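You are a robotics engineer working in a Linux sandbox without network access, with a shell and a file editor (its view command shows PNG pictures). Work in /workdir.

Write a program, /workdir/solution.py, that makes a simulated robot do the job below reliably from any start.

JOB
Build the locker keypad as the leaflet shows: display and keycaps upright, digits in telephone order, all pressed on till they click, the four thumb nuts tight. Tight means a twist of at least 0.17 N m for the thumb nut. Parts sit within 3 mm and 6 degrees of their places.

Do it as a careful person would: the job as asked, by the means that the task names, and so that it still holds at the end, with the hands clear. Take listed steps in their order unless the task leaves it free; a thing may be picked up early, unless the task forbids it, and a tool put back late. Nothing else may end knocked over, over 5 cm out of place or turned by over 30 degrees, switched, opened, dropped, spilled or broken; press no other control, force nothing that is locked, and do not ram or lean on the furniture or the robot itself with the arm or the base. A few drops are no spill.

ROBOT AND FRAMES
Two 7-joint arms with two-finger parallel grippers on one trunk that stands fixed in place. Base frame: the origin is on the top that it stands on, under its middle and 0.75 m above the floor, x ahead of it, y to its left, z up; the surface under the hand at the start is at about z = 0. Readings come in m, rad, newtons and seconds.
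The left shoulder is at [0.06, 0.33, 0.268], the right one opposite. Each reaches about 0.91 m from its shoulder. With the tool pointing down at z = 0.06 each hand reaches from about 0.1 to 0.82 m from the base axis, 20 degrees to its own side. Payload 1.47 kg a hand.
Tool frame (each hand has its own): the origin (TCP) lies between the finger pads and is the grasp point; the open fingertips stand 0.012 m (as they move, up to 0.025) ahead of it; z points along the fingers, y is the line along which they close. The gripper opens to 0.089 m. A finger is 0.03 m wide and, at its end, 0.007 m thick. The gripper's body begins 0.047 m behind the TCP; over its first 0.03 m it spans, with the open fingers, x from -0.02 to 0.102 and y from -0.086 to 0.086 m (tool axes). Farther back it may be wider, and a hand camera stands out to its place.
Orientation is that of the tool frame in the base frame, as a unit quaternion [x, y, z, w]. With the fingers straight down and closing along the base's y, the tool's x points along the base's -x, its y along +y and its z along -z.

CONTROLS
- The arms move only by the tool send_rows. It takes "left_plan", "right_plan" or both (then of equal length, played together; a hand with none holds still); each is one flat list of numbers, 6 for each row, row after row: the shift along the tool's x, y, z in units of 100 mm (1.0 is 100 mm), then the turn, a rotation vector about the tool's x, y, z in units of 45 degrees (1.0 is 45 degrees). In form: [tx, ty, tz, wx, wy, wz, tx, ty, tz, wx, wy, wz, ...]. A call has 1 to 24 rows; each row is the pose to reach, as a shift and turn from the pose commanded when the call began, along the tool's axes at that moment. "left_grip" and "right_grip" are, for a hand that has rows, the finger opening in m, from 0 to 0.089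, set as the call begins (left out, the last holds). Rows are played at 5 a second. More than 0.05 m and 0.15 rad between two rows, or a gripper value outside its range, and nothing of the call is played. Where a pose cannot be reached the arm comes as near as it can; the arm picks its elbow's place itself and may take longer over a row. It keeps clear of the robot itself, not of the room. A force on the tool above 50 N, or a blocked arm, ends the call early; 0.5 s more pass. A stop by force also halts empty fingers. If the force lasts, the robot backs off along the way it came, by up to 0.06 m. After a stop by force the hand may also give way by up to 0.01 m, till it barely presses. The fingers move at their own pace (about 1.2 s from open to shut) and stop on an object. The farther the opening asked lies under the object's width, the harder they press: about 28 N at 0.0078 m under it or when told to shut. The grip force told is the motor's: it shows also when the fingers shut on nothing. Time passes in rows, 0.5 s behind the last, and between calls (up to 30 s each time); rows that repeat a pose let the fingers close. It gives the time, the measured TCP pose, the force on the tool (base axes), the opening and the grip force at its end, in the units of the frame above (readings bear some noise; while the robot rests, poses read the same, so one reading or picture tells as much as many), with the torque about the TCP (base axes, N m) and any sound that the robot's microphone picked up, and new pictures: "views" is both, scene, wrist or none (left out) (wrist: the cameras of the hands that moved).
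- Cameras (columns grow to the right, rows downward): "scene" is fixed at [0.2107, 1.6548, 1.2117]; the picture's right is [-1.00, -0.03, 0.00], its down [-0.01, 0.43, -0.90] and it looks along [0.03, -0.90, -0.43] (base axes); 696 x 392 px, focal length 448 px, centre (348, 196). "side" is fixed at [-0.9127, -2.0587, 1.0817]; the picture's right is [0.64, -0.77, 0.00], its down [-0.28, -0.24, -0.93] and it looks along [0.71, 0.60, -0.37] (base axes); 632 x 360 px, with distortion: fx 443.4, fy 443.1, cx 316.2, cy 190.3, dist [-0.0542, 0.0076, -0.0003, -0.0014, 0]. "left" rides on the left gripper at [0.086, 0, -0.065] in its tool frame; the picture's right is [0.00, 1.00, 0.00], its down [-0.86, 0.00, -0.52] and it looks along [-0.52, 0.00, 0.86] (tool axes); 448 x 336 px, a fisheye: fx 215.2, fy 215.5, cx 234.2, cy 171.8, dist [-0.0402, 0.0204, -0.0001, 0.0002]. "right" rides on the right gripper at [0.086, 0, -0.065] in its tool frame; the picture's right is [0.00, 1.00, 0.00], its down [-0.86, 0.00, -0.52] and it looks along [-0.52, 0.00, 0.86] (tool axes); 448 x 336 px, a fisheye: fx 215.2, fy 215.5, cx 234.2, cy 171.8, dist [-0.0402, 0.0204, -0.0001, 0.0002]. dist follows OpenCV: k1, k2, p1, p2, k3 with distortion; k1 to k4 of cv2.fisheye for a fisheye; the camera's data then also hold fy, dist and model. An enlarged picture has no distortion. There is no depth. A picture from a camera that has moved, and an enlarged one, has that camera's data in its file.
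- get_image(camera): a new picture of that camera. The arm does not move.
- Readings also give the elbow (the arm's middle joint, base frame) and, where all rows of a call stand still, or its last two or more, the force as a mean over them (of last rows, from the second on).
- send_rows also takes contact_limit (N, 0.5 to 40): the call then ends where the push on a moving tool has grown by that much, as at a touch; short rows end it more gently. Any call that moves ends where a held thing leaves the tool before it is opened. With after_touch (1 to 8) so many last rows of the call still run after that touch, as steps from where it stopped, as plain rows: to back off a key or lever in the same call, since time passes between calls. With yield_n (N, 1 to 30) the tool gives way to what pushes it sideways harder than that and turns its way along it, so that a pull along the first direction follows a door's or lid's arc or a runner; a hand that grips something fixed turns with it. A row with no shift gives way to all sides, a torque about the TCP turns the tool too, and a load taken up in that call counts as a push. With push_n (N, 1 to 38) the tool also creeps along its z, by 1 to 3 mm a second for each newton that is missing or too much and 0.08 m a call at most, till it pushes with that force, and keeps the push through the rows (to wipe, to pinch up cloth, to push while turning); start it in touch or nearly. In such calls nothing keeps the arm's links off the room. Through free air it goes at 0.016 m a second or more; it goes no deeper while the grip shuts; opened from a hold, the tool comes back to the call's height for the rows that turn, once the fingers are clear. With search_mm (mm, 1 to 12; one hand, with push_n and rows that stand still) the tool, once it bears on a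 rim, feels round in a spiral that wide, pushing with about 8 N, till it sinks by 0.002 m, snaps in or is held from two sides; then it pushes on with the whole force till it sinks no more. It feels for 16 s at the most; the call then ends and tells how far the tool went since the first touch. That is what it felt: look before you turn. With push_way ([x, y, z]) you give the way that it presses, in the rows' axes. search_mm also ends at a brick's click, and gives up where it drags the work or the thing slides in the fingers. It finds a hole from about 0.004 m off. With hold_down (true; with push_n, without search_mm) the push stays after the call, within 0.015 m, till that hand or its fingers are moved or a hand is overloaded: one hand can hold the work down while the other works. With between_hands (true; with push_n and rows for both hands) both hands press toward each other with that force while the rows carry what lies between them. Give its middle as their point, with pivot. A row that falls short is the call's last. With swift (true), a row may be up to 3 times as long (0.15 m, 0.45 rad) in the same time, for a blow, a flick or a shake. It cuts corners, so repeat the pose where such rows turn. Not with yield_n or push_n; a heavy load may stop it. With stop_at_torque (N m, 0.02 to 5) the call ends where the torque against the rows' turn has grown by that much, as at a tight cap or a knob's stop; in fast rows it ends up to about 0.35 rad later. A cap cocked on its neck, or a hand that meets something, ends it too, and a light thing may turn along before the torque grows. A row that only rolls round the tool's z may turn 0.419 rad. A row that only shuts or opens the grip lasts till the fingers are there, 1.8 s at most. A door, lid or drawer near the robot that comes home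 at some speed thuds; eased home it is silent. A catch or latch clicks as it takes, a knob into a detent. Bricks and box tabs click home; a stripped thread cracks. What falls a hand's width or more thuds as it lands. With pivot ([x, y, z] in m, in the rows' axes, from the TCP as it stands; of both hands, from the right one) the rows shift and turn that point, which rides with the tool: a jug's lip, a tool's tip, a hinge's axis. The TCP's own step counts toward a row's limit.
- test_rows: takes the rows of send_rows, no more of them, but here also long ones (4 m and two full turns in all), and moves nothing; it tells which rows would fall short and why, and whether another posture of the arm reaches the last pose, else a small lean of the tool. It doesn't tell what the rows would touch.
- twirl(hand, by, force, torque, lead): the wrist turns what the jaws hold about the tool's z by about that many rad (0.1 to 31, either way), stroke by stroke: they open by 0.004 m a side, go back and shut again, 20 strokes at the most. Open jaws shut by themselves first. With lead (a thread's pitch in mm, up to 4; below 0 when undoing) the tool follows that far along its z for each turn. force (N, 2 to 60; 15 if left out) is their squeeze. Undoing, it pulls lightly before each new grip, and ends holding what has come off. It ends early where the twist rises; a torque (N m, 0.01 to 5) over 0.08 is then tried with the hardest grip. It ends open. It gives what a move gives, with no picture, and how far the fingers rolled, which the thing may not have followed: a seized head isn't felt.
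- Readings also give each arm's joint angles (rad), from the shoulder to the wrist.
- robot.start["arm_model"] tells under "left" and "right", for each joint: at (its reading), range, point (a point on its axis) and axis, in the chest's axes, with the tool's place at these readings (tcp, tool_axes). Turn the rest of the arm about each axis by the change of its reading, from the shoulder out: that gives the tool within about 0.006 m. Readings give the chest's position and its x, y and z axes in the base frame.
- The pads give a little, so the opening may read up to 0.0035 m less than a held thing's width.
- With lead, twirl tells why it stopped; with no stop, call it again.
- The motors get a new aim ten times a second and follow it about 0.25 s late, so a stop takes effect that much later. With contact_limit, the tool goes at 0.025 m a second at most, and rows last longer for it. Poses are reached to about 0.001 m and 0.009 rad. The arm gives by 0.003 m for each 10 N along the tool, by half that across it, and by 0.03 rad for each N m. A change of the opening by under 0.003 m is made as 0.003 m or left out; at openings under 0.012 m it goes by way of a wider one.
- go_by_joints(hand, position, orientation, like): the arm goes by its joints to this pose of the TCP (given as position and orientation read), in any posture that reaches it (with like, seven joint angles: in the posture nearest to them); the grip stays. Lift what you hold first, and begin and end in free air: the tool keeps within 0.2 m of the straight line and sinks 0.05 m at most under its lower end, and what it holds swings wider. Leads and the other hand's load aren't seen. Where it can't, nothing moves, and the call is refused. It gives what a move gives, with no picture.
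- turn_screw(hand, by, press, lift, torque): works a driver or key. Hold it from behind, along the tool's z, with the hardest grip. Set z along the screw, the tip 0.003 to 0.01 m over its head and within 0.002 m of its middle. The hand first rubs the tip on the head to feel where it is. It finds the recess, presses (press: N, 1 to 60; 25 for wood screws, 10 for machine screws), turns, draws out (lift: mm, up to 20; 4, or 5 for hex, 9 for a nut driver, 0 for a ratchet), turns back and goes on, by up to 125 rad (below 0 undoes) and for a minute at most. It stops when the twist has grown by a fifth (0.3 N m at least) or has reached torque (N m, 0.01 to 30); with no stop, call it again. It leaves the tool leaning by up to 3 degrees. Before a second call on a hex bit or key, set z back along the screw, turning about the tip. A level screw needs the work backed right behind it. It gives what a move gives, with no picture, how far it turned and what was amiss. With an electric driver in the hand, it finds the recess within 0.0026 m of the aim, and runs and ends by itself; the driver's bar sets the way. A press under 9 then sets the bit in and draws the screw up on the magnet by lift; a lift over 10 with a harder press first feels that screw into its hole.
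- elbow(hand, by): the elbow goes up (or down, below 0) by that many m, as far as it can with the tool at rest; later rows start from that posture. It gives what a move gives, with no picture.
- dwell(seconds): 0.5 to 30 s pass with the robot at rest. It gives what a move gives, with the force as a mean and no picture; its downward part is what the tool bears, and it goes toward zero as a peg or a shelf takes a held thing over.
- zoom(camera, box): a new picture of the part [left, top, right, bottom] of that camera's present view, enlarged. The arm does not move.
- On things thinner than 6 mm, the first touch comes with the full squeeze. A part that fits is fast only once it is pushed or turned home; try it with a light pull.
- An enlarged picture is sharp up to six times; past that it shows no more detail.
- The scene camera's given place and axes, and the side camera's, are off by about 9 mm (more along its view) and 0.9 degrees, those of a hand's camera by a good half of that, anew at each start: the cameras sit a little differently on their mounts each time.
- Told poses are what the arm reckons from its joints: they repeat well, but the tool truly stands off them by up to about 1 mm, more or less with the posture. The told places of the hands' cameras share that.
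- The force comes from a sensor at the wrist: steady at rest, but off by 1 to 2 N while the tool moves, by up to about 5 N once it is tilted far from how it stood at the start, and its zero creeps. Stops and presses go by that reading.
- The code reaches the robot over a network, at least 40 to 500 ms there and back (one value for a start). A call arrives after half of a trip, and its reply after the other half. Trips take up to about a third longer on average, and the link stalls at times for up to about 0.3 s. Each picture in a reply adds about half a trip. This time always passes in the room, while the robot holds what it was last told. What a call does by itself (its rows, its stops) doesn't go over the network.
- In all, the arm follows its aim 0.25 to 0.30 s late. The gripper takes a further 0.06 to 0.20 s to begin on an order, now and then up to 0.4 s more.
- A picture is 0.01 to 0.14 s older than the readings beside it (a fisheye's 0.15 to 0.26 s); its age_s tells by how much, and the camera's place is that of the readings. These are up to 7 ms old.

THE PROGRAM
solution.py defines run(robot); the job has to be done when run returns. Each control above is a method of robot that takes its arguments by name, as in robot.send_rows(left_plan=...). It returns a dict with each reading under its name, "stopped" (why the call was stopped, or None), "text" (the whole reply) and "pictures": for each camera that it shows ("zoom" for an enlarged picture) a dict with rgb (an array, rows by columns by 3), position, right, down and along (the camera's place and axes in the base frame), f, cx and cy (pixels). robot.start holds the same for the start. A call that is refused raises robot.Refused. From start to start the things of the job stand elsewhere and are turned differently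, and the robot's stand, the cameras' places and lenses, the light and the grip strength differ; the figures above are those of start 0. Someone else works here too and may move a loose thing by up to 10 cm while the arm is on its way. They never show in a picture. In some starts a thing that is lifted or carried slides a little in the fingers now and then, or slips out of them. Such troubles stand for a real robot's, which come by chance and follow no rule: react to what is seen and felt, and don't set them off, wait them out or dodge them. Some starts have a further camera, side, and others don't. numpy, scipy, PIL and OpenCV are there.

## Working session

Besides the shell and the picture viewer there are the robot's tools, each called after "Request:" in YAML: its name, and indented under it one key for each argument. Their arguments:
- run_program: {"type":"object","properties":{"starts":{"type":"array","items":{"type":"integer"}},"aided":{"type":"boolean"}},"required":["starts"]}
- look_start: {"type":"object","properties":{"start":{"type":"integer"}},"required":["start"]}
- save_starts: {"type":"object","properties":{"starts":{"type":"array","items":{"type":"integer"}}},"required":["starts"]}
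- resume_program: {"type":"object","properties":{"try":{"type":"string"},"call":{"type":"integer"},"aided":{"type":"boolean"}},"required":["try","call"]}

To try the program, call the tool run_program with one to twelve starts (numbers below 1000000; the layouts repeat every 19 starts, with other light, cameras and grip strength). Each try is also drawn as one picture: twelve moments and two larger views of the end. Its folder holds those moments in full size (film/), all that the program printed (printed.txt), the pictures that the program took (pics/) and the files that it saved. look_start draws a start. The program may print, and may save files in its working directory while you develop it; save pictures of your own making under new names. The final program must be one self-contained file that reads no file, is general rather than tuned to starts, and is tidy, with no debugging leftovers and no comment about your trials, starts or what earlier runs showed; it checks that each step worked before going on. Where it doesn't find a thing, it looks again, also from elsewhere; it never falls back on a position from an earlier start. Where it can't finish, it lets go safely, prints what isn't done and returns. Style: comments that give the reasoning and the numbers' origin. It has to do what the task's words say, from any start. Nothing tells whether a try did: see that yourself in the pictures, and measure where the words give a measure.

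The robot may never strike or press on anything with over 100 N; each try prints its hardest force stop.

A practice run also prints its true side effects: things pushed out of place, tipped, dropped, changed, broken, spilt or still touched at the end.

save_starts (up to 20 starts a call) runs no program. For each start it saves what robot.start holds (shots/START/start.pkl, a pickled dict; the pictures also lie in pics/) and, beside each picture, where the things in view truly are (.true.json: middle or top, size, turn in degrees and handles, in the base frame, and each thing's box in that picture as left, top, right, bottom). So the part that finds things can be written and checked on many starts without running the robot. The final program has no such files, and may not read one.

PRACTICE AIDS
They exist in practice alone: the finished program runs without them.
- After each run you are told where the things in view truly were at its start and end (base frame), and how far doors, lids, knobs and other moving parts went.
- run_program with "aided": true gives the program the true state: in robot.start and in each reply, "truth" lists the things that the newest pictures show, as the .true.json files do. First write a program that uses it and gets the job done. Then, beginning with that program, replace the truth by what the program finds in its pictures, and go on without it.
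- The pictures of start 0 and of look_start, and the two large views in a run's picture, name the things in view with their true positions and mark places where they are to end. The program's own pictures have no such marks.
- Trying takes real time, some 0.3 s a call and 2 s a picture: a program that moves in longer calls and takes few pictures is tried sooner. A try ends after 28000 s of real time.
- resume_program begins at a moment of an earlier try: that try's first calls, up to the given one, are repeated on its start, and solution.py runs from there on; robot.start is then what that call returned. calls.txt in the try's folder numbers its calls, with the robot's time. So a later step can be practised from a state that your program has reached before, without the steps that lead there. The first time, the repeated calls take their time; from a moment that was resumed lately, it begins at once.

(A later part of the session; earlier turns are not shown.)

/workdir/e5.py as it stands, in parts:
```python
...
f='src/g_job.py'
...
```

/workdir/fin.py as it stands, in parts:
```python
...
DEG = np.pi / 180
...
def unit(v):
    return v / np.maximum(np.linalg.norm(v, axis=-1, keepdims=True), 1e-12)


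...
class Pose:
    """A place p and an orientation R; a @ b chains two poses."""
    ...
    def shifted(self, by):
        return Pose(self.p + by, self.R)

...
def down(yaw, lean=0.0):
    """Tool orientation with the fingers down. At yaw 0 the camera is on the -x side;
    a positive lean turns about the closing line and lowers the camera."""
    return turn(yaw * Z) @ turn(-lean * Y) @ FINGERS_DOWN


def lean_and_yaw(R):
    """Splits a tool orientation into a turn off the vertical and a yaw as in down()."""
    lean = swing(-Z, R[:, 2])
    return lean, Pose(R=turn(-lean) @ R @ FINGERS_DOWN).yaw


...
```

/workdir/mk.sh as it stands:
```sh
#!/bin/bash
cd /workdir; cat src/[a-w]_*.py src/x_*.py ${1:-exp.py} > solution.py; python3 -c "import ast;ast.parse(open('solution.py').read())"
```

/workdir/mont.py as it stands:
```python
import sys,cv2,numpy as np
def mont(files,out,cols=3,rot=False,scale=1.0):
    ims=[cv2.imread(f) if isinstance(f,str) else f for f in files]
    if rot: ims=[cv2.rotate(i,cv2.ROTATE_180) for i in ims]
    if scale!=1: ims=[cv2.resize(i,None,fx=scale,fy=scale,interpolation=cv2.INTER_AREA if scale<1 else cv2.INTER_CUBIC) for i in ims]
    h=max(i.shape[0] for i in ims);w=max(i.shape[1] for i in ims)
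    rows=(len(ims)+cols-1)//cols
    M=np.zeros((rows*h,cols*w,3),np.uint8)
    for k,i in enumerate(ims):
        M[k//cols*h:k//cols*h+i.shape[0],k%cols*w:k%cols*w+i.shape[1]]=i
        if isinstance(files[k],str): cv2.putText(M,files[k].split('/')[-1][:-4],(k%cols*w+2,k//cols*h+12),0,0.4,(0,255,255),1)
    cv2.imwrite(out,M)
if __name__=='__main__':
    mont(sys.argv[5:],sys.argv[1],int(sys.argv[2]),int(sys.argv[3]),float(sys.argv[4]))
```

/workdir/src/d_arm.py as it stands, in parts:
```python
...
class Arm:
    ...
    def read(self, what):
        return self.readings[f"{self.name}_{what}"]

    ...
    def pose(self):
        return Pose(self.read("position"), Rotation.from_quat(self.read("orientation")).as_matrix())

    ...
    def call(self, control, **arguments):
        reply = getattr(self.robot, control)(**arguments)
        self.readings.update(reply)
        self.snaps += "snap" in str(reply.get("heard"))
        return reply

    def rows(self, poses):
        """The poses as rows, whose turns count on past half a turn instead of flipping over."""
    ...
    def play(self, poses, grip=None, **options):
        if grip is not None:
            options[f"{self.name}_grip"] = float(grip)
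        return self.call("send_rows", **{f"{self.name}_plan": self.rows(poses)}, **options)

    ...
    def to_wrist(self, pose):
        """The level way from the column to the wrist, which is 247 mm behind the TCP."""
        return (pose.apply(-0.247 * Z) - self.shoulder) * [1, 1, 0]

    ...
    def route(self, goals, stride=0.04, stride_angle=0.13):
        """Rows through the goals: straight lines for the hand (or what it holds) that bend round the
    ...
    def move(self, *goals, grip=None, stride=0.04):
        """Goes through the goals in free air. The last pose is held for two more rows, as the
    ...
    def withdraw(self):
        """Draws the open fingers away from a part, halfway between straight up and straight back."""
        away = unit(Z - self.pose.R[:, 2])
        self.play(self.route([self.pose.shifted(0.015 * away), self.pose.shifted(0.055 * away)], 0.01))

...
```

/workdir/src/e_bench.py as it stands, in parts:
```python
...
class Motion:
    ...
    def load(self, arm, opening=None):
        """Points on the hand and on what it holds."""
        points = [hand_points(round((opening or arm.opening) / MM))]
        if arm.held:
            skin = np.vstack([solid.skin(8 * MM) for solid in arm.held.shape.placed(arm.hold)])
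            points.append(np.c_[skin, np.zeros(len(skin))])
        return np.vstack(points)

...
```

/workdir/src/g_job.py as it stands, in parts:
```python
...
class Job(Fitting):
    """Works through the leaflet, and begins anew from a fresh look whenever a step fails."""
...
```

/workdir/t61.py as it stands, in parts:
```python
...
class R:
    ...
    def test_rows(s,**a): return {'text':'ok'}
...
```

```bash
cd /workdir; cat lastpics.py; python3 lastpics.py 050 -1; ls runs/050_start170 runs/050_start170/pics | head -30; grep -n -i "block\|stop\|refus" runs/050_start170/calls.txt | head; tail -3 runs/050_start170/calls.txt
```

```text
import sys,glob,cv2,json,numpy as np
from mont import mont
ims=[]
for d in sorted(glob.glob('runs/%s_start*'%sys.argv[1])):
    fs=sorted(glob.glob(d+'/pics/*_zoom.png'),key=lambda f:int(f.split('/')[-1].split('_')[0]))
    im=cv2.imread(fs[int(sys.argv[2])]); im=cv2.resize(im,(480,480),interpolation=cv2.INTER_AREA)
    cv2.putText(im,d.split('start')[1],(4,22),0,0.8,(0,255,255),2); ims.append(im)
mont(ims[:6],'m1.png',3); mont(ims[6:],'m2.png',3)
runs/050_start170:
calls.txt
film
film.png
pics
printed.txt
solution.py

runs/050_start170/pics:
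000_left.json
000_left.png
000_right.json
000_right.png
000_scene.json
000_scene.png
000_side.json
000_side.png
005_zoom.json
005_zoom.png
006_zoom.json
006_zoom.png
009_zoom.json
009_zoom.png
010_zoom.json
010_zoom.png
016_zoom.json
016_zoom.png
017_zoom.json
017_zoom.png
021_zoom.json
859 1496.0 s zoom
860 1498.2 s test_rows
861 1501.2 s send_rows
```

View /workdir/m1.png

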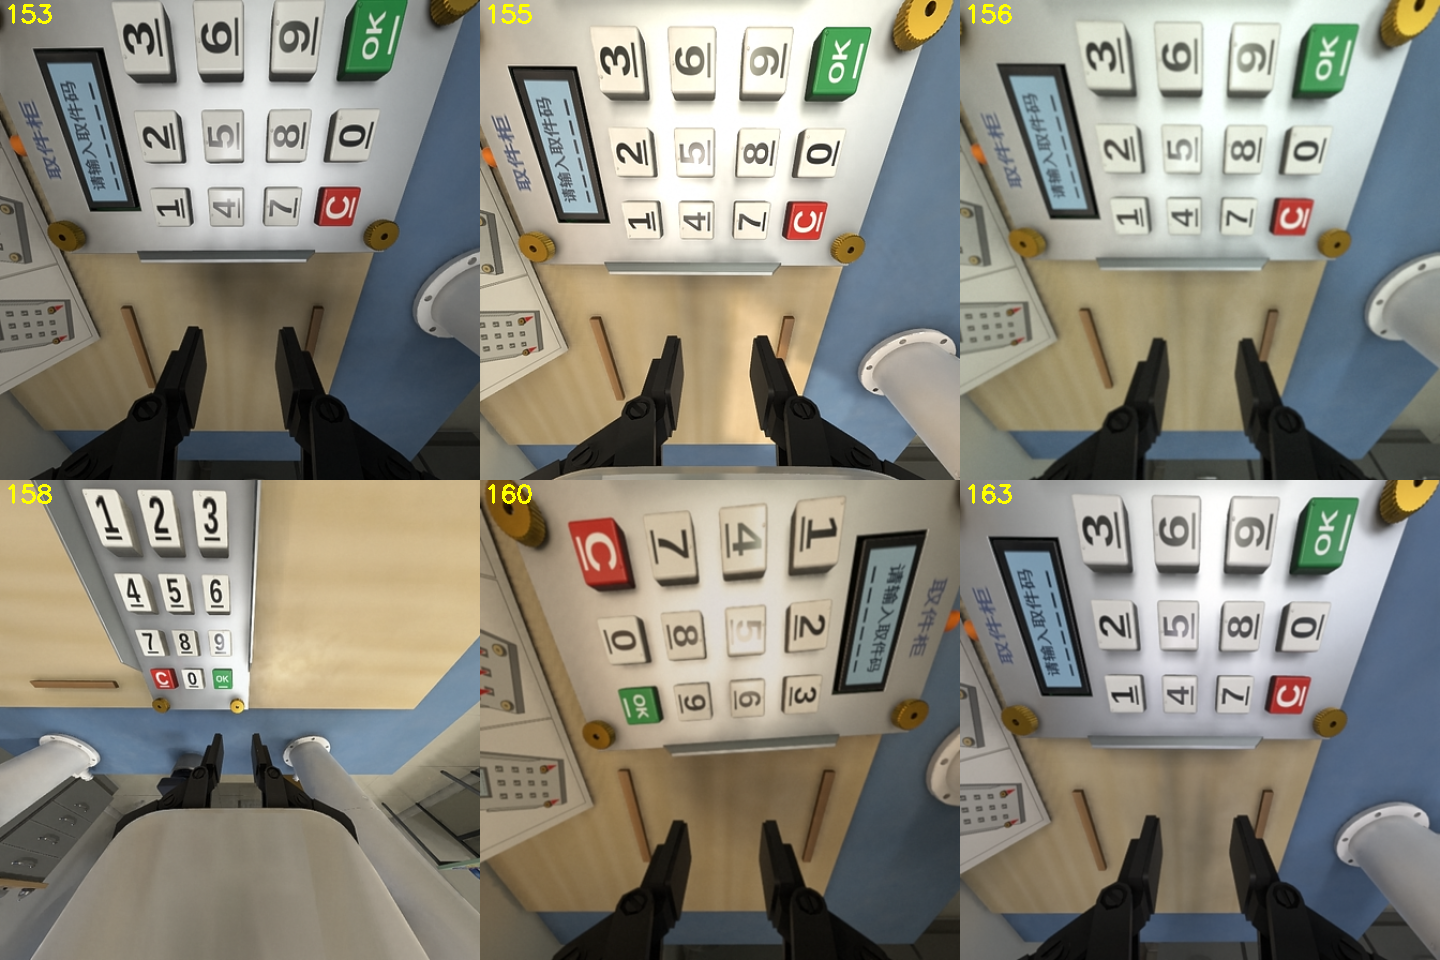

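View /workdir/m2.png

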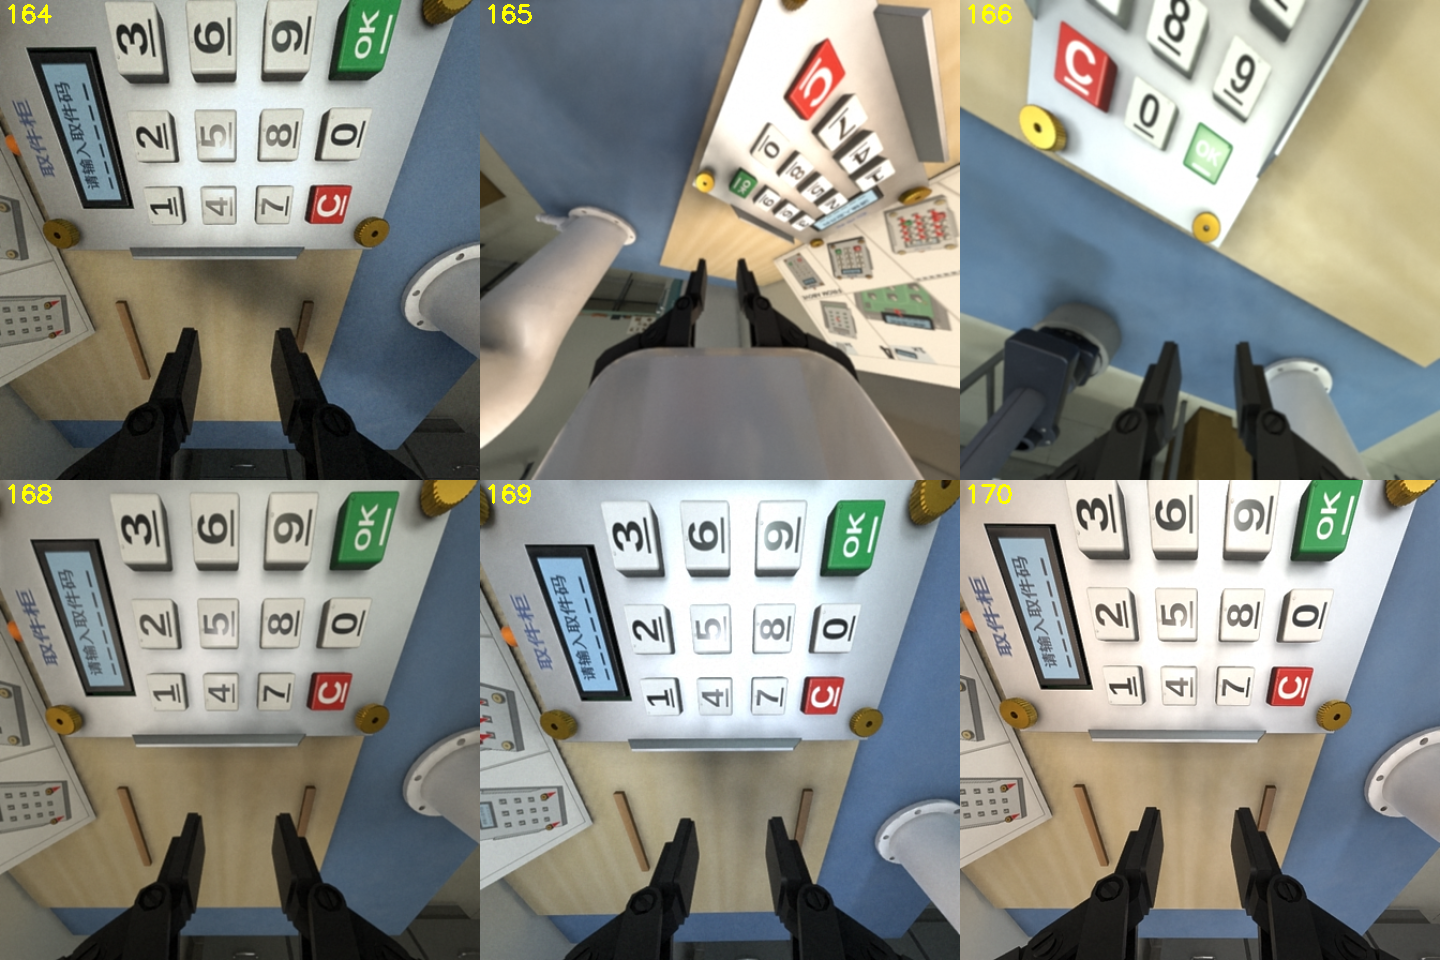

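```bash
cd /workdir; cat > seq.py <<'E'
import sys,glob,json,re,numpy as np
d='runs/'+sys.argv[1]; a,b=int(sys.argv[2]),int(sys.argv[3])
js={int(f.split('/')[-1].split('_')[0]):f for f in glob.glob(d+'/pics/*_zoom.json')}
for l in open(d+'/calls.txt'):
    w=l.split()
    if not w[0].isdigit(): continue
    n=int(w[0])
    if a<=n<=b:
        e=''
        if n in js:
            j=json.load(open(js[n])); e='pos %s along %s f %.0f'%(np.round(j['position'],3),np.round(j['along'],2),j['f'])
        if len(sys.argv)<5 or (n in js and j['position'][2]>0.4): print(l.strip(),e)
E
python3 seq.py 050_start170 80 900 high; echo; python3 seq.py 050_start168 80 1100 high
```

```text
277 468.0 s send_rows pos [ 0.37 -0.17  0.46] along [-0.   -0.33 -0.94] f 500
278 468.1 s zoom pos [ 0.37 -0.17  0.46] along [-0.   -0.33 -0.94] f 496
281 470.2 s zoom pos [0.368 0.12  0.461] along [ 0.   -0.33 -0.95] f 500
282 471.0 s test_rows pos [0.368 0.12  0.461] along [ 0.   -0.33 -0.95] f 501
287 477.7 s send_rows pos [0.37  0.659 0.46 ] along [ 0.    0.33 -0.94] f 462
288 479.8 s send_rows pos [0.37  0.659 0.46 ] along [ 0.    0.33 -0.94] f 465
291 484.9 s send_rows pos [0.37  0.37  0.462] along [ 0.    0.32 -0.95] f 471
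292 485.1 s zoom pos [0.37  0.37  0.462] along [ 0.    0.32 -0.95] f 474
615 1142.0 s send_rows pos [ 0.37 -0.21  0.46] along [-0.   -0.33 -0.94] f 502
616 1143.9 s send_rows pos [ 0.37 -0.21  0.46] along [-0.   -0.33 -0.94] f 498
619 1147.5 s zoom pos [0.369 0.08  0.46 ] along [-0.   -0.33 -0.94] f 502
620 1148.0 s test_rows pos [0.369 0.08  0.46 ] along [-0.   -0.33 -0.94] f 493
625 1154.9 s send_rows pos [0.37 0.62 0.46] along [ 0.    0.33 -0.95] f 467
626 1156.5 s send_rows pos [0.37 0.62 0.46] along [ 0.    0.33 -0.95] f 468
629 1161.8 s send_rows pos [0.37  0.329 0.46 ] along [ 0.    0.33 -0.95] f 467
630 1164.0 s send_rows pos [0.37 0.33 0.46] along [ 0.    0.33 -0.95] f 468

592 994.5 s zoom pos [ 0.37 -0.17  0.46] along [ 0.   -0.33 -0.94] f 498
593 994.7 s test_rows pos [ 0.37 -0.17  0.46] along [ 0.   -0.33 -0.94] f 493
596 999.1 s test_rows pos [0.371 0.12  0.46 ] along [ 0.   -0.33 -0.94] f 494
597 1001.0 s send_rows pos [0.371 0.12  0.46 ] along [ 0.   -0.33 -0.94] f 493
602 1007.9 s send_rows pos [0.37  0.659 0.46 ] along [-0.    0.33 -0.94] f 465
603 1008.0 s zoom pos [0.37  0.659 0.46 ] along [-0.    0.33 -0.94] f 467
606 1019.2 s send_rows pos [0.37  0.37  0.461] along [-0.01  0.32 -0.95] f 473
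607 1019.3 s zoom pos [0.37  0.37  0.461] along [-0.01  0.32 -0.95] f 474
```

```bash
cd /workdir; cat > seq.py <<'E'
import sys,glob,json,re,numpy as np
d='runs/'+sys.argv[1]; a,b=int(sys.argv[2]),int(sys.argv[3])
js=sorted(glob.glob(d+'/pics/*_zoom.json'),key=lambda f:int(f.split('/')[-1].split('_')[0]))
k=0
for l in open(d+'/calls.txt'):
    w=l.split()
    if not w[0].isdigit(): continue
    n=int(w[0]); j=None; e=''
    if w[3]=='zoom' and k<len(js):
        j=json.load(open(js[k])); e='%s pos %s along %s right %s f %.0f'%(js[k].split('/')[-1][:4],np.round(j['position'],3),np.round(j['along'],2),np.round(j['right'],2),j['f']); k+=1
    if a<=n<=b and (len(sys.argv)<5 or (j and j['position'][2]>0.4)): print(l.strip(),e)
E
python3 seq.py 050_start170 80 900 high; echo; python3 seq.py 050_start168 80 1100 high; grep -c zoom runs/050_start170/calls.txt; ls runs/050_start170/pics/*_zoom.json | wc -l
```

```text
240 403.2 s zoom 277_ pos [ 0.37 -0.17  0.46] along [-0.   -0.33 -0.94] right [ 1.  0. -0.] f 500
241 403.4 s zoom 278_ pos [ 0.37 -0.17  0.46] along [-0.   -0.33 -0.94] right [ 1.  0. -0.] f 496
244 406.3 s zoom 281_ pos [0.368 0.12  0.461] along [ 0.   -0.33 -0.95] right [1. 0. 0.] f 500
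245 406.5 s zoom 282_ pos [0.368 0.12  0.461] along [ 0.   -0.33 -0.95] right [1. 0. 0.] f 501
250 411.6 s zoom 287_ pos [0.37  0.659 0.46 ] along [ 0.    0.33 -0.94] right [-1.  0.  0.] f 462
251 411.8 s zoom 288_ pos [0.37  0.659 0.46 ] along [ 0.    0.33 -0.94] right [-1.  0.  0.] f 465
254 414.7 s zoom 291_ pos [0.37  0.37  0.462] along [ 0.    0.32 -0.95] right [-1. -0. -0.] f 471
255 414.9 s zoom 292_ pos [0.37  0.37  0.462] along [ 0.    0.32 -0.95] right [-1. -0. -0.] f 474
561 1067.9 s zoom 615_ pos [ 0.37 -0.21  0.46] along [-0.   -0.33 -0.94] right [ 1. -0. -0.] f 502
562 1068.1 s zoom 616_ pos [ 0.37 -0.21  0.46] along [-0.   -0.33 -0.94] right [ 1. -0. -0.] f 498
565 1071.2 s zoom 619_ pos [0.369 0.08  0.46 ] along [-0.   -0.33 -0.94] right [ 1. -0. -0.] f 502
566 1071.5 s zoom 620_ pos [0.369 0.08  0.46 ] along [-0.   -0.33 -0.94] right [ 1. -0. -0.] f 493
571 1076.2 s zoom 625_ pos [0.37 0.62 0.46] along [ 0.    0.33 -0.95] right [-1. -0. -0.] f 467
572 1076.4 s zoom 626_ pos [0.37 0.62 0.46] along [ 0.    0.33 -0.95] right [-1. -0. -0.] f 468
575 1079.3 s zoom 629_ pos [0.37  0.329 0.46 ] along [ 0.    0.33 -0.95] right [-1. -0. -0.] f 467
576 1079.5 s zoom 630_ pos [0.37 0.33 0.46] along [ 0.    0.33 -0.95] right [-1. -0. -0.] f 468

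541 865.6 s zoom 592_ pos [ 0.37 -0.17  0.46] along [ 0.   -0.33 -0.94] right [ 1.    0.01 -0.  ] f 498
542 865.8 s zoom 593_ pos [ 0.37 -0.17  0.46] along [ 0.   -0.33 -0.94] right [ 1.    0.01 -0.  ] f 493
545 868.7 s zoom 596_ pos [0.371 0.12  0.46 ] along [ 0.   -0.33 -0.94] right [ 1.  0. -0.] f 494
546 868.9 s zoom 597_ pos [0.371 0.12  0.46 ] along [ 0.   -0.33 -0.94] right [ 1.  0. -0.] f 493
551 874.0 s zoom 602_ pos [0.37  0.659 0.46 ] along [-0.    0.33 -0.94] right [-1. -0. -0.] f 465
552 874.2 s zoom 603_ pos [0.37  0.659 0.46 ] along [-0.    0.33 -0.94] right [-1. -0. -0.] f 467
555 877.1 s zoom 606_ pos [0.37  0.37  0.461] along [-0.01  0.32 -0.95] right [-1.   -0.    0.01] f 473
556 877.2 s zoom 607_ pos [0.37  0.37  0.461] along [-0.01  0.32 -0.95] right [-1.   -0.    0.01] f 474
195
195
```

```bash
cd /workdir; python3 seq.py 050_start170 535 562; echo; python3 seq.py 050_start168 340 545 | awk '/test_rows/{n++; next} {if(n) print "   ("n" tests)"; n=0; print}' | tail -90
```

```text
535 1031.5 s send_rows 
536 1033.1 s send_rows 
537 1034.4 s send_rows 
538 1037.5 s send_rows 
539 1039.8 s send_rows 
540 1041.2 s send_rows 
541 1042.8 s send_rows 
542 1044.9 s send_rows 
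543 1045.1 s test_rows 
544 1047.3 s send_rows 
545 1047.4 s zoom 599_ pos [ 0.407 -0.169  0.205] along [-0.01  0.52 -0.86] right [-1. -0.  0.] f 396
546 1047.7 s test_rows 
547 1049.7 s send_rows 
548 1049.8 s zoom 602_ pos [ 0.362 -0.266  0.183] along [ 0.26  0.45 -0.85] right [-0.87  0.5   0.  ] f 490
549 1051.0 s test_rows 
550 1052.2 s send_rows 
551 1052.3 s zoom 605_ pos [ 0.366 -0.265  0.158] along [ 0.24  0.46 -0.86] right [-0.89  0.45 -0.  ] f 539
552 1053.8 s send_rows 
553 1055.8 s send_rows 
554 1056.7 s send_rows 
555 1056.8 s test_rows 
556 1062.3 s send_rows 
557 1064.2 s send_rows 
558 1066.2 s elbow 
559 1066.4 s test_rows 
560 1067.8 s send_rows 
561 1067.9 s zoom 615_ pos [ 0.37 -0.21  0.46] along [-0.   -0.33 -0.94] right [ 1. -0. -0.] f 502
562 1068.1 s zoom 616_ pos [ 0.37 -0.21  0.46] along [-0.   -0.33 -0.94] right [ 1. -0. -0.] f 498

369 667.1 s send_rows 
370 667.9 s send_rows 
   (1 tests)
372 673.3 s send_rows 
373 678.5 s send_rows 
374 684.6 s send_rows 
375 688.8 s send_rows 
376 694.5 s send_rows 
377 699.5 s send_rows 
378 704.5 s send_rows 
379 708.7 s send_rows 
380 715.0 s send_rows 
381 720.6 s send_rows 
382 727.3 s send_rows 
383 732.6 s send_rows 
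384 737.7 s send_rows 
385 740.4 s send_rows 
386 755.0 s twirl 
387 757.1 s send_rows 
   (1 tests)
389 762.0 s send_rows 
390 762.1 s zoom 437_ pos [0.241 0.454 0.191] along [-0.28  0.44 -0.86] right [-0.85 -0.53  0.  ] f 336
   (1 tests)
392 764.0 s send_rows 
393 765.5 s elbow 
394 765.6 s zoom 441_ pos [0.132 0.501 0.194] along [-0.15  0.24 -0.96] right [-0.85 -0.53  0.  ] f 406
   (1 tests)
396 769.2 s send_rows 
397 769.3 s zoom 445_ pos [0.16  0.411 0.17 ] along [ 0.04  0.19 -0.98] right [-0.99  0.17 -0.  ] f 566
398 770.8 s send_rows 
399 772.9 s send_rows 
400 774.3 s send_rows 
401 776.4 s send_rows 
402 776.6 s zoom 450_ pos [0.157 0.393 0.178] along [ 0.03  0.19 -0.98] right [-0.98  0.18  0.  ] f 766
   (1 tests)
404 783.1 s send_rows 
405 783.9 s send_rows 
406 786.2 s send_rows 
407 788.6 s send_rows 
408 789.9 s send_rows 
409 791.9 s send_rows 
   (1 tests)
411 796.5 s send_rows 
   (1 tests)
413 799.0 s send_rows 
414 799.1 s zoom 462_ pos [ 0.291 -0.01   0.209] along [-0.   -0.52 -0.85] right [ 1. -0. -0.] f 397
   (1 tests)
416 801.1 s send_rows 
417 801.2 s zoom 465_ pos [0.292 0.098 0.19 ] along [ 0.   -0.51 -0.86] right [ 1. -0.  0.] f 490
   (1 tests)
419 803.7 s send_rows 
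420 804.0 s zoom 468_ pos [0.305 0.093 0.156] along [-0.08 -0.51 -0.86] right [ 0.99 -0.15 -0.  ] f 523
421 805.5 s send_rows 
422 807.4 s send_rows 
423 808.6 s send_rows 
424 810.7 s send_rows 
425 810.8 s zoom 474_ pos [0.304 0.094 0.161] along [-0.08 -0.51 -0.86] right [ 0.99 -0.15 -0.  ] f 688
   (1 tests)
427 814.9 s send_rows 
428 815.0 s zoom 477_ pos [0.305 0.28  0.172] along [-0.47 -0.21 -0.86] right [ 0.41 -0.91 -0.  ] f 688
429 815.4 s zoom 478_ pos [0.305 0.28  0.172] along [-0.47 -0.21 -0.86] right [ 0.41 -0.91 -0.  ] f 104
430 815.6 s zoom 479_ pos [0.305 0.28  0.172] along [-0.47 -0.21 -0.86] right [ 0.41 -0.91 -0.  ] f 427
431 817.5 s send_rows 
432 818.9 s send_rows 
433 820.2 s send_rows 
434 823.2 s send_rows 
435 824.2 s send_rows 
436 826.1 s send_rows 
437 827.2 s send_rows 
438 828.1 s send_rows 
439 828.9 s send_rows 
   (30 tests)
470 838.1 s send_rows 
471 839.0 s send_rows 
472 839.8 s send_rows 
   (30 tests)
503 849.3 s send_rows 
504 850.3 s send_rows 
505 851.1 s send_rows 
   (30 tests)
536 859.6 s send_rows 
537 860.4 s send_rows 
538 861.3 s send_rows 
   (1 tests)
540 865.5 s send_rows 
541 865.6 s zoom 592_ pos [ 0.37 -0.17  0.46] along [ 0.   -0.33 -0.94] right [ 1.    0.01 -0.  ] f 498
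542 865.8 s zoom 593_ pos [ 0.37 -0.17  0.46] along [ 0.   -0.33 -0.94] right [ 1.    0.01 -0.  ] f 493
   (1 tests)
544 868.6 s send_rows 
545 868.7 s zoom 596_ pos [0.371 0.12  0.46 ] along [ 0.   -0.33 -0.94] right [ 1.  0. -0.] f 494
```

```bash
cd /workdir; cat > solution.py <<'E'
def run(robot):
    print(robot.start['text'][:1500])
    robot.get_image(camera='scene')
    try: robot.get_image(camera='side')
    except robot.Refused: pass
    robot.get_image(camera='right')
E
```

```text
(no output)
```

Request:
resume_program:
  try: "050_start170"
  call: 557

```text
start 170: the program ran to its end; ended at 1065 s after 3 calls; force stops 0; side effects: none; picture: runs/051_start170/film.png
truly, at the start (base frame, m): grey keypad housing middle [0.37, 0.18, 0.032], turned -90.0 degrees; green circuit board middle [0.36, -0.01, 0.025], turned -90.0 degrees; front plate middle [0.37, 0.415, 0.035], turned -90.0 degrees; display middle [0.566, 0.593, 0.021], turned -73.0 degrees; thumb nut middle [0.164, 0.614, 0.008], turned 103.0 degrees; thumb nut middle [0.187, 0.485, 0.008], turned -85.0 degrees; thumb nut middle [0.237, 0.584, 0.02], turned -76.0 degrees; thumb nut middle [0.187, 0.397, 0.008], turned -113.0 degrees; one keycap middle [0.462, -0.288, 0.014], turned -110.0 degrees; two keycap middle [0.344, -0.125, 0.02], turned 58.0 degrees; three keycap middle [0.552, -0.113, 0.02], turned 19.0 degrees; four keycap middle [0.255, -0.175, 0.02], turned 36.0 degrees; five keycap middle [0.515, -0.196, 0.02], turned 67.0 degrees; six keycap middle [0.337, -0.256, 0.02], turned -65.0 degrees; seven keycap middle [0.179, -0.177, 0.008], turned 102.0 degrees; eight keycap middle [0.351, -0.181, 0.02], turned 40.0 degrees
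truly, at the end (base frame, m): grey keypad housing middle [0.37, 0.18, 0.032], turned -90.0 degrees; green circuit board middle [0.362, 0.179, 0.037], turned -90.0 degrees; front plate middle [0.362, 0.18, 0.053], turned -90.0 degrees; display middle [0.456, 0.179, 0.035], turned -90.0 degrees; thumb nut middle [0.225, 0.114, 0.048], turned 55.0 degrees; thumb nut middle [0.225, 0.246, 0.048], turned 105.0 degrees; thumb nut middle [0.499, 0.246, 0.048], turned 49.0 degrees; thumb nut middle [0.499, 0.114, 0.048], turned 73.0 degrees; one keycap middle [0.462, -0.288, 0.014], turned -110.0 degrees; two keycap middle [0.402, 0.179, 0.051], turned -90.0 degrees; three keycap middle [0.552, -0.113, 0.02], turned 19.0 degrees; four keycap middle [0.255, -0.175, 0.02], turned 36.0 degrees; five keycap middle [0.515, -0.196, 0.02], turned 67.0 degrees; six keycap middle [0.358, 0.135, 0.051], turned -90.0 degrees; seven keycap middle [0.179, -0.177, 0.008], turned 102.0 degrees; eight keycap middle [0.314, 0.179, 0.051], turned -90.0 degrees
t: 1064.2
left_position: [0.3424, 0.6386, 0.2827]
left_orientation: [-0.707, 0.708, 0.003, -0.001]
left_wrist_force: [-0.3, 0.3, -0.3]
left_moment: [-0.06, -0.03, -0.01]
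left_opening: 0.0395
left_grip_force: 0.2
left_joint angles: [-0.429, -0.215, -0.363, 2.094, -0.087, 1.251, -2.33]
left_elbow: [0.0391, 0.341, 0.5648]
right_position: [0.3704, -0.3105, 0.3649]
right_orientation: [0.775, 0.624, 0.061, -0.079]
right_wrist_force: [0.1, 0.2, 0.4]
right_moment: [-0.02, 0.01, 0.02]
right_opening: 0.0399
right_grip_force: 0.1
right_joint angles: [1.522, -1.208, -0.759, 2.108, -0.635, 1.836, -0.489]
right_elbow: [0.0829, -0.5921, 0.408]
right joints allow a turn about the tool's z of: [4.363, -3.316]
the right forearm leant on something, up to 27 N
chest position: [0.0001, 0.0004, 0.268]
chest axes: [[1.0, 0.0, 0.0], [0.0, 1.0, 0.0], [0.0, 0.0, 1.0]]
stops so far: 1
stopped in row 7 (right hand): the arm was blocked (forearm on something outside); the commanded pose is now the measured one
```

```bash
cd /workdir; grep -l "leant\|blocked" runs/*/log.txt runs/*/printed.txt 2>/dev/null | head; python3 seq.py 050_start168 358 373; cat > solution.py <<'E'
def run(robot):
    print(robot.start['text'][:1500])
    robot.get_image(camera='scene')
    robot.get_image(camera='right')
E
```

```text
runs/027_start5/printed.txt
runs/050_start170/printed.txt
runs/051_start170/printed.txt
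358 649.8 s send_rows 
359 651.4 s elbow 
360 651.5 s zoom 404_ pos [0.282 0.039 0.157] along [-0.4   0.52 -0.75] right [-0.79 -0.61  0.  ] f 726
361 651.8 s zoom 405_ pos [0.282 0.038 0.157] along [-0.4   0.52 -0.75] right [-0.79 -0.61  0.  ] f 104
362 652.0 s zoom 406_ pos [0.282 0.038 0.157] along [-0.4   0.52 -0.75] right [-0.79 -0.61  0.  ] f 399
363 653.8 s send_rows 
364 655.2 s send_rows 
365 656.5 s send_rows 
366 659.3 s send_rows 
367 660.6 s send_rows 
368 666.0 s send_rows 
369 667.1 s send_rows 
370 667.9 s send_rows 
371 668.1 s test_rows 
372 673.3 s send_rows 
373 678.5 s send_rows 
```

Request:
resume_program:
  try: "050_start168"
  call: 436

```text
start 168: the program ran to its end; ended at 826 s after 2 calls; force stops 0; side effects: none; picture: runs/052_start168/film.png
truly, at the start (base frame, m): grey keypad housing middle [0.37, 0.18, 0.032], turned -90.0 degrees; green circuit board middle [0.36, -0.01, 0.025], turned -90.0 degrees; front plate middle [0.37, 0.415, 0.035], turned -90.0 degrees; display middle [0.485, 0.583, 0.021], turned 9.0 degrees; thumb nut middle [0.183, 0.516, 0.008], turned 128.0 degrees; thumb nut middle [0.208, 0.666, 0.008], turned 0.0 degrees; thumb nut middle [0.167, 0.446, 0.008], turned 55.0 degrees; thumb nut middle [0.267, 0.644, 0.008], turned -84.0 degrees; one keycap middle [0.444, -0.168, 0.02], turned -156.0 degrees; two keycap middle [0.235, -0.156, 0.02], turned 89.0 degrees; three keycap middle [0.559, -0.194, 0.02], turned -6.0 degrees; four keycap middle [0.169, -0.264, 0.008], turned -81.0 degrees; five keycap middle [0.404, -0.223, 0.02], turned 56.0 degrees; six keycap middle [0.186, -0.065, 0.015], turned 167.0 degrees; seven keycap middle [0.344, -0.181, 0.02], turned 32.0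 degrees; eight keycap middle [0.534, -0.142, 0.02], turned -116.0 degrees
truly, at the end (base frame, m): grey keypad housing middle [0.37, 0.18, 0.032], turned -90.0 degrees; green circuit board middle [0.361, 0.18, 0.037], turned -90.0 degrees; front plate middle [0.362, 0.181, 0.053], turned -90.0 degrees; display middle [0.455, 0.18, 0.035], turned -90.0 degrees; thumb nut middle [0.225, 0.114, 0.048], turned 56.0 degrees; thumb nut middle [0.499, 0.115, 0.048], turned -2.0 degrees; thumb nut middle [0.225, 0.246, 0.053], turned -83.0 degrees; thumb nut middle [0.499, 0.247, 0.048], turned 55.0 degrees; one keycap middle [0.444, -0.168, 0.02], turned -156.0 degrees; two keycap middle [0.235, -0.156, 0.02], turned 89.0 degrees; three keycap middle [0.559, -0.194, 0.02], turned -6.0 degrees; four keycap middle [0.169, -0.264, 0.008], turned -81.0 degrees; five keycap middle [0.404, -0.223, 0.02], turned 56.0 degrees; six keycap middle [0.186, -0.065, 0.015], turned 167.0 degrees; seven keycap middle [0.344, -0.181, 0.02], turned 32.0 degrees; eight keycap middle [0.534, -0.142, 0.02], turned -116.0 degrees
t: 826.1
left_position: [0.3394, 0.6398, 0.2814]
left_orientation: [-0.706, 0.708, -0.001, -0.001]
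left_wrist_force: [0.0, -0.5, 0.1]
left_moment: [0.06, 0.0, 0.01]
left_opening: 0.0396
left_grip_force: 0.0
left_joint angles: [-0.911, -0.202, 0.068, 2.101, 0.016, 1.244, -2.424]
left_elbow: [0.058, 0.322, 0.5659]
right_position: [0.2245, 0.2458, 0.0736]
right_orientation: [0.854, 0.52, 0.003, -0.003]
right_wrist_force: [-0.2, -0.2, -0.2]
right_moment: [0.01, -0.05, 0.0]
right_opening: 0.034
right_grip_force: 0.1
right_joint angles: [1.171, 0.602, 0.145, 1.67, -0.108, 0.866, 0.267]
right_elbow: [0.134, -0.1348, 0.4801]
right hand out of reach, approached as far as the arm can: row 6 (row 6: the arm would meet the other arm; short by 0.0 m and 0.087 rad)
right joints allow a turn about the tool's z of: [2.967, 0.0]
chest position: [0.0001, -0.0001, 0.268]
chest axes: [[1.0, 0.0, 0.0], [0.0, 1.0, 0.0], [0.0, 0.0, 1.0]]
```

```bash
cd /workdir; cat > expk.py <<'E'


def run(robot):
    robot = Spy(robot)
    d = _pickle.load(open('/workdir/runs/044_start106/ck549.pkl', 'rb'))
    robot.start['pictures'] = dict(zip(('left', 'right'), d['lens']))
    job = _job[0] = Job(robot); arm = job.right
    def T(tag, poses): print(tag, robot.r.test_rows(right_plan=arm.rows(poses))['text'][:260].replace('\n', ' '))
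    def P(tag, poses, **k):
        r = arm.play(poses, **k); print(tag, ps(arm.pose), 'yaw', np.degrees(lean_and_yaw(arm.pose.R)[1]).round(), arm.read('elbow'), [l for l in r['text'].split('\n') if 'reach' in l or 'allow' in l or 'lean' in l])
    p, yaw = arm.pose.p, lean_and_yaw(arm.pose.R)[1]
    print('yaw', np.degrees(yaw), 'azimuth', np.degrees(np.arctan2(*(p - arm.shoulder)[1::-1])))
    T('up', [arm.pose.shifted(k * 0.01 * Z) for k in range(1, 7)])
    T('back', [Pose(p, down(yaw - k * 0.1)) for k in range(1, 24)])
    T('on', [Pose(p, down(yaw + k * 0.1)) for k in range(1, 24)])
    P('up', [arm.pose.shifted(k * 0.01 * Z) for k in range(1, 7)])
    P('back', [Pose(arm.pose.p, down(yaw - k * 0.1)) for k in range(1, 4)])
    P('up', [arm.pose.shifted(k * 0.01 * Z) for k in range(1, 7)])
    for z in (0.0736, 0.11, 0.15):
        q = np.r_[p[:2], z]; print(z)
        for y in range(60, 400, 20):
            r = robot.r.test_rows(right_plan=arm.rows([Pose(q, down(np.degrees(0) + y * DEG))]))['text']
            print(y, 'x' if 'other arm' in r else 's' if 'short' in r else '.', end=' | ')
        print()
E
./mk.sh expk.py; grep -h "stud (-137, 66) right" runs/044_start*/log.txt runs/040_start*/log.txt | sort | uniq -c | sort -rn | head -20
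```

```text
      1 [695 1346 2023] stud (-137, 66) right [ 86.33 406.33]
      1 [655 1207 1960] stud (-137, 66) right [ 94.35 314.35]
      1 [632 1170 1916] stud (-137, 66) right [ 94.35 314.35]
      1 [615 1167 1847] stud (-137, 66) right [ 93.96 313.96]
      1 [592 1126 1798] stud (-137, 66) right [ 93.96 313.96]
      1 [409 834 1302] stud (-137, 66) right [ 87.31 407.31]grep: runs/040_start*/log.txt: No such file or directory
```

Request:
resume_program:
  try: "050_start168"
  call: 436

```text
start 168: the program ran to its end; ended at 836 s after 57 calls; force stops 0; side effects: none; picture: runs/053_start168/film.png
truly, at the start (base frame, m): grey keypad housing middle [0.37, 0.18, 0.032], turned -90.0 degrees; green circuit board middle [0.36, -0.01, 0.025], turned -90.0 degrees; front plate middle [0.37, 0.415, 0.035], turned -90.0 degrees; display middle [0.485, 0.583, 0.021], turned 9.0 degrees; thumb nut middle [0.183, 0.516, 0.008], turned 128.0 degrees; thumb nut middle [0.208, 0.666, 0.008], turned 0.0 degrees; thumb nut middle [0.167, 0.446, 0.008], turned 55.0 degrees; thumb nut middle [0.267, 0.644, 0.008], turned -84.0 degrees; one keycap middle [0.444, -0.168, 0.02], turned -156.0 degrees; two keycap middle [0.235, -0.156, 0.02], turned 89.0 degrees; three keycap middle [0.559, -0.194, 0.02], turned -6.0 degrees; four keycap middle [0.169, -0.264, 0.008], turned -81.0 degrees; five keycap middle [0.404, -0.223, 0.02], turned 56.0 degrees; six keycap middle [0.186, -0.065, 0.015], turned 167.0 degrees; seven keycap middle [0.344, -0.181, 0.02], turned 32.0 degrees; eight keycap middle [0.534, -0.142, 0.02], turned -116.0 degrees
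truly, at the end (base frame, m): grey keypad housing middle [0.37, 0.18, 0.032], turned -90.0 degrees; green circuit board middle [0.361, 0.18, 0.037], turned -90.0 degrees; front plate middle [0.362, 0.181, 0.053], turned -90.0 degrees; display middle [0.455, 0.18, 0.035], turned -90.0 degrees; thumb nut middle [0.225, 0.114, 0.048], turned 56.0 degrees; thumb nut middle [0.225, 0.246, 0.053], turned -83.0 degrees; one keycap middle [0.444, -0.168, 0.02], turned -156.0 degrees; two keycap middle [0.235, -0.156, 0.02], turned 89.0 degrees; four keycap middle [0.169, -0.264, 0.008], turned -81.0 degrees; five keycap middle [0.404, -0.223, 0.02], turned 56.0 degrees; six keycap middle [0.186, -0.065, 0.015], turned 167.0 degrees; seven keycap middle [0.344, -0.181, 0.02], turned 32.0 degrees; eight keycap middle [0.534, -0.142, 0.02], turned -116.0 degrees; nine keycap middle [0.513, -0.277, 0.017], turned -140.0 degrees; clear keycap middle [0.173, -0.133, 0.008], turned -153.0 degrees; zero keycap middle [0.363, -0.12, 0.02], turned -28.0 degrees
yaw -117.3255885518617 azimuth 74.06774503128247
up right hand would fall short: row 1, 2, 3, 4, 5, 6 (row 1: the arm would meet the other arm; short by 0.01 m and 0.0 rad; no clear posture reaches the last pose from here; it does with the tool turned by [0.122, 0.227, 0.0] rad about the base axes)
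back every row is in reach
on right hand would fall short: row 1, 2, 3, 4, 5, 6, 7, 8, 9, 10, 11, 12, 13, 14, 15, 16, 17, 18, 19, 20, 21, 22, 23 (row 1: the arm would meet the other arm; short by 0.0 m and 0.105 rad; another posture of the arm reaches the last pose)
up (224.70 245.80 73.70 | yaw -106.26 lean -166.51 66.84) yaw -117.0 [0.134, -0.1348, 0.4801] ['right hand out of reach, approached as far as the arm can: row 1 (row 1: the arm would meet the other arm; short by 0.01 m and 0.0 rad)', "right joints allow a turn about the tool's z of: [2.967, 0.0]"]
back (224.40 246.10 73.80 | yaw 90.00 lean -68.41 -166.32) yaw -135.0 [0.129, -0.1311, 0.4791] ["right joints allow a turn about the tool's z of: [2.443, -0.175]"]
up (224.70 246.40 133.50 | yaw 90.00 lean -68.26 -166.38) yaw -135.0 [0.1228, -0.148, 0.4949] ["right joints allow a turn about the tool's z of: [0.349, 0.0]"]
0.0736
60 x | 80 . | 100 . | 120 . | 140 . | 160 . | 180 . | 200 . | 220 . | 240 x | 260 x | 280 x | 300 x | 320 x | 340 x | 360 x | 380 x | 
0.11
60 x | 80 x | 100 x | 120 x | 140 x | 160 x | 180 . | 200 . | 220 . | 240 x | 260 x | 280 x | 300 x | 320 x | 340 x | 360 x | 380 x | 
0.15
60 x | 80 x | 100 x | 120 x | 140 x | 160 x | 180 x | 200 . | 220 . | 240 x | 260 x | 280 x | 300 x | 320 x | 340 x | 360 x | 380 x |
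```

```bash
cd /workdir; cat > expk.py <<'E'


def run(robot):
    robot = Spy(robot)
    d = _pickle.load(open('/workdir/runs/044_start106/ck549.pkl', 'rb'))
    robot.start['pictures'] = dict(zip(('left', 'right'), d['lens']))
    job = _job[0] = Job(robot); arm = job.right
    p, yaw = arm.pose.p, lean_and_yaw(arm.pose.R)[1]
    arm.play([Pose(p, down(yaw - k * 0.1)) for k in range(1, 5)]); arm.withdraw(); arm.move(Pose((0.35, -0.15, 0.25), arm.pose.R))
    arm = job.left
    def off(): return round(1000 * np.cross(unit(arm.to_wrist(arm.pose)), arm.read("elbow") - arm.shoulder)[2])
    def trip(goal, n=6):
        poses = arm.route([goal]); out = [off()]
        for k in range(0, len(poses), n):
            arm.play(poses[k:k + n]); out.append(off())
        print(np.round(goal.p, 2), len(poses), out, arm.read('joint angles'))
    for place in ((0.37, 0.3, 0.365), (0.37, 0.3, 0.15), (0.52, 0.3, 0.15), (0.28, 0.15, 0.15)):
        arm.move(Pose(place, down(np.pi))); arm.call('elbow', hand='left', by=0.15); print('after elbow', off()); 
        for yaw in (20, 340, 180):
            trip(Pose(place, down(np.arctan2(place[1] - 0.33, place[0] - 0.06) + yaw * DEG)))
    arm.move(Pose((0.37, 0.2, 0.1), down(300 * DEG))); arm.call('elbow', hand='left', by=0.15)
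    trip(Pose((0.37, 0.31, 0.365), down(90 * DEG, -12 * DEG)))
    r = arm.call('elbow', hand='left', by=0.15); print(off(), r['text'][-300:])
E
./mk.sh expk.py
```

```text
(no output)
```

Request:
resume_program:
  try: "050_start168"
  call: 436

```text
start 168: the program ran to its end; ended at 980 s after 85 calls; force stops 0; side effects: none; picture: runs/054_start168/film.png
truly, at the start (base frame, m): grey keypad housing middle [0.37, 0.18, 0.032], turned -90.0 degrees; green circuit board middle [0.36, -0.01, 0.025], turned -90.0 degrees; front plate middle [0.37, 0.415, 0.035], turned -90.0 degrees; display middle [0.485, 0.583, 0.021], turned 9.0 degrees; thumb nut middle [0.183, 0.516, 0.008], turned 128.0 degrees; thumb nut middle [0.208, 0.666, 0.008], turned 0.0 degrees; thumb nut middle [0.167, 0.446, 0.008], turned 55.0 degrees; thumb nut middle [0.267, 0.644, 0.008], turned -84.0 degrees; one keycap middle [0.444, -0.168, 0.02], turned -156.0 degrees; two keycap middle [0.235, -0.156, 0.02], turned 89.0 degrees; three keycap middle [0.559, -0.194, 0.02], turned -6.0 degrees; four keycap middle [0.169, -0.264, 0.008], turned -81.0 degrees; five keycap middle [0.404, -0.223, 0.02], turned 56.0 degrees; six keycap middle [0.186, -0.065, 0.015], turned 167.0 degrees; seven keycap middle [0.344, -0.181, 0.02], turned 32.0 degrees; eight keycap middle [0.534, -0.142, 0.02], turned -116.0 degrees
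truly, at the end (base frame, m): grey keypad housing middle [0.37, 0.18, 0.032], turned -90.0 degrees; green circuit board middle [0.361, 0.18, 0.037], turned -90.0 degrees; front plate middle [0.362, 0.181, 0.053], turned -90.0 degrees; display middle [0.455, 0.18, 0.035], turned -90.0 degrees; thumb nut middle [0.225, 0.114, 0.048], turned 56.0 degrees; thumb nut middle [0.225, 0.246, 0.053], turned -83.0 degrees; one keycap middle [0.444, -0.168, 0.02], turned -156.0 degrees; two keycap middle [0.235, -0.156, 0.02], turned 89.0 degrees; three keycap middle [0.559, -0.194, 0.02], turned -6.0 degrees; four keycap middle [0.169, -0.264, 0.008], turned -81.0 degrees; five keycap middle [0.404, -0.223, 0.02], turned 56.0 degrees; six keycap middle [0.186, -0.065, 0.015], turned 167.0 degrees; seven keycap middle [0.344, -0.181, 0.02], turned 32.0 degrees; eight keycap middle [0.534, -0.142, 0.02], turned -116.0 degrees; nine keycap middle [0.513, -0.277, 0.017], turned -140.0 degrees; clear keycap middle [0.173, -0.133, 0.008], turned -153.0 degrees
[5 836 11]    elbow
after elbow -78
[0.37 0.3  0.36] 23 [-78, -46, -18, 4, 28] [0.286, -0.562, -0.134, 2.154, -0.07, 1.541, -2.714]
[0.37 0.3  0.36] 44 [28, 4, -24, -48, -79, -113, -151, -189, -199] [-1.122, -0.88, 0.703, 2.108, 0.531, 1.754, 2.178]
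[0.37 0.3  0.36] 22 [-199, -164, -123, -90, -69] [-0.375, -0.593, 0.321, 2.15, 0.182, 1.564, -0.206]
[23 868 35]    elbow
after elbow -36
[0.37 0.3  0.15] 23 [-36, -15, 3, 21, 38] [0.375, -0.461, -0.279, 2.704, -0.159, 0.887, -2.669]
[0.37 0.3  0.15] 44 [38, 19, 3, -15, -36, -55, -79, -106, -116] [-0.661, -0.592, 0.749, 2.683, 0.475, 0.97, 2.409]
[0.37 0.3  0.15] 22 [-116, -85, -62, -41, -26] [-0.106, -0.447, 0.202, 2.698, 0.115, 0.888, -0.098]
[41 900 57]    elbow
after elbow 5
[0.52 0.3  0.15] 23 [5, 5, 5, 6, 5] [-0.236, 0.072, 0.304, 2.199, -0.026, 0.874, -2.772]
[0.52 0.3  0.15] 43 [5, 5, 5, 4, 4, 3, 2, 2, 2] [-0.003, 0.068, 0.072, 2.199, -0.012, 0.874, 2.796]
[0.52 0.3  0.15] 22 [2, 2, 2, 3, 3] [-0.084, 0.07, 0.15, 2.197, -0.01, 0.878, 0.007]
[59 931 81]    elbow
after elbow -71
[0.28 0.15 0.15] 27 [-71, -44, -17, 8, 33, 45] [0.956, -0.579, -0.274, 2.784, -0.192, 0.927, -2.639]
[0.28 0.15 0.15] 44 [45, 19, -5, -29, -54, -82, -112, -150, -161] [-0.15, -0.791, 0.817, 2.745, 0.625, 1.089, 2.278]
[0.28 0.15 0.15] 22 [-161, -124, -91, -63, -44] [0.421, -0.578, 0.267, 2.782, 0.185, 0.929, -0.147]
[78 968 108]    elbow
[0.37 0.31 0.36] 32 [-29, -27, -6, 31, 67, 112, 125] [0.696, -0.681, -0.527, 2.166, -0.122, 1.536, -1.299]
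[85 979 117]    elbow
64 0.1]
right_moment: [-0.03, -0.05, -0.01]
right_opening: 0.034
right_grip_force: 0.1
right_joint angles: [0.848, -0.469, -0.251, 2.412, -0.126, 1.189, -0.023]
right_elbow: [0.0121, -0.404, 0.5521]
chest position: [0.0001, -0.0001, 0.268]
chest axes: [[1.0, 0.0, 0.0], [0.0, 1.0, 0.0], [0.0, 0.0, 1.0]]
```

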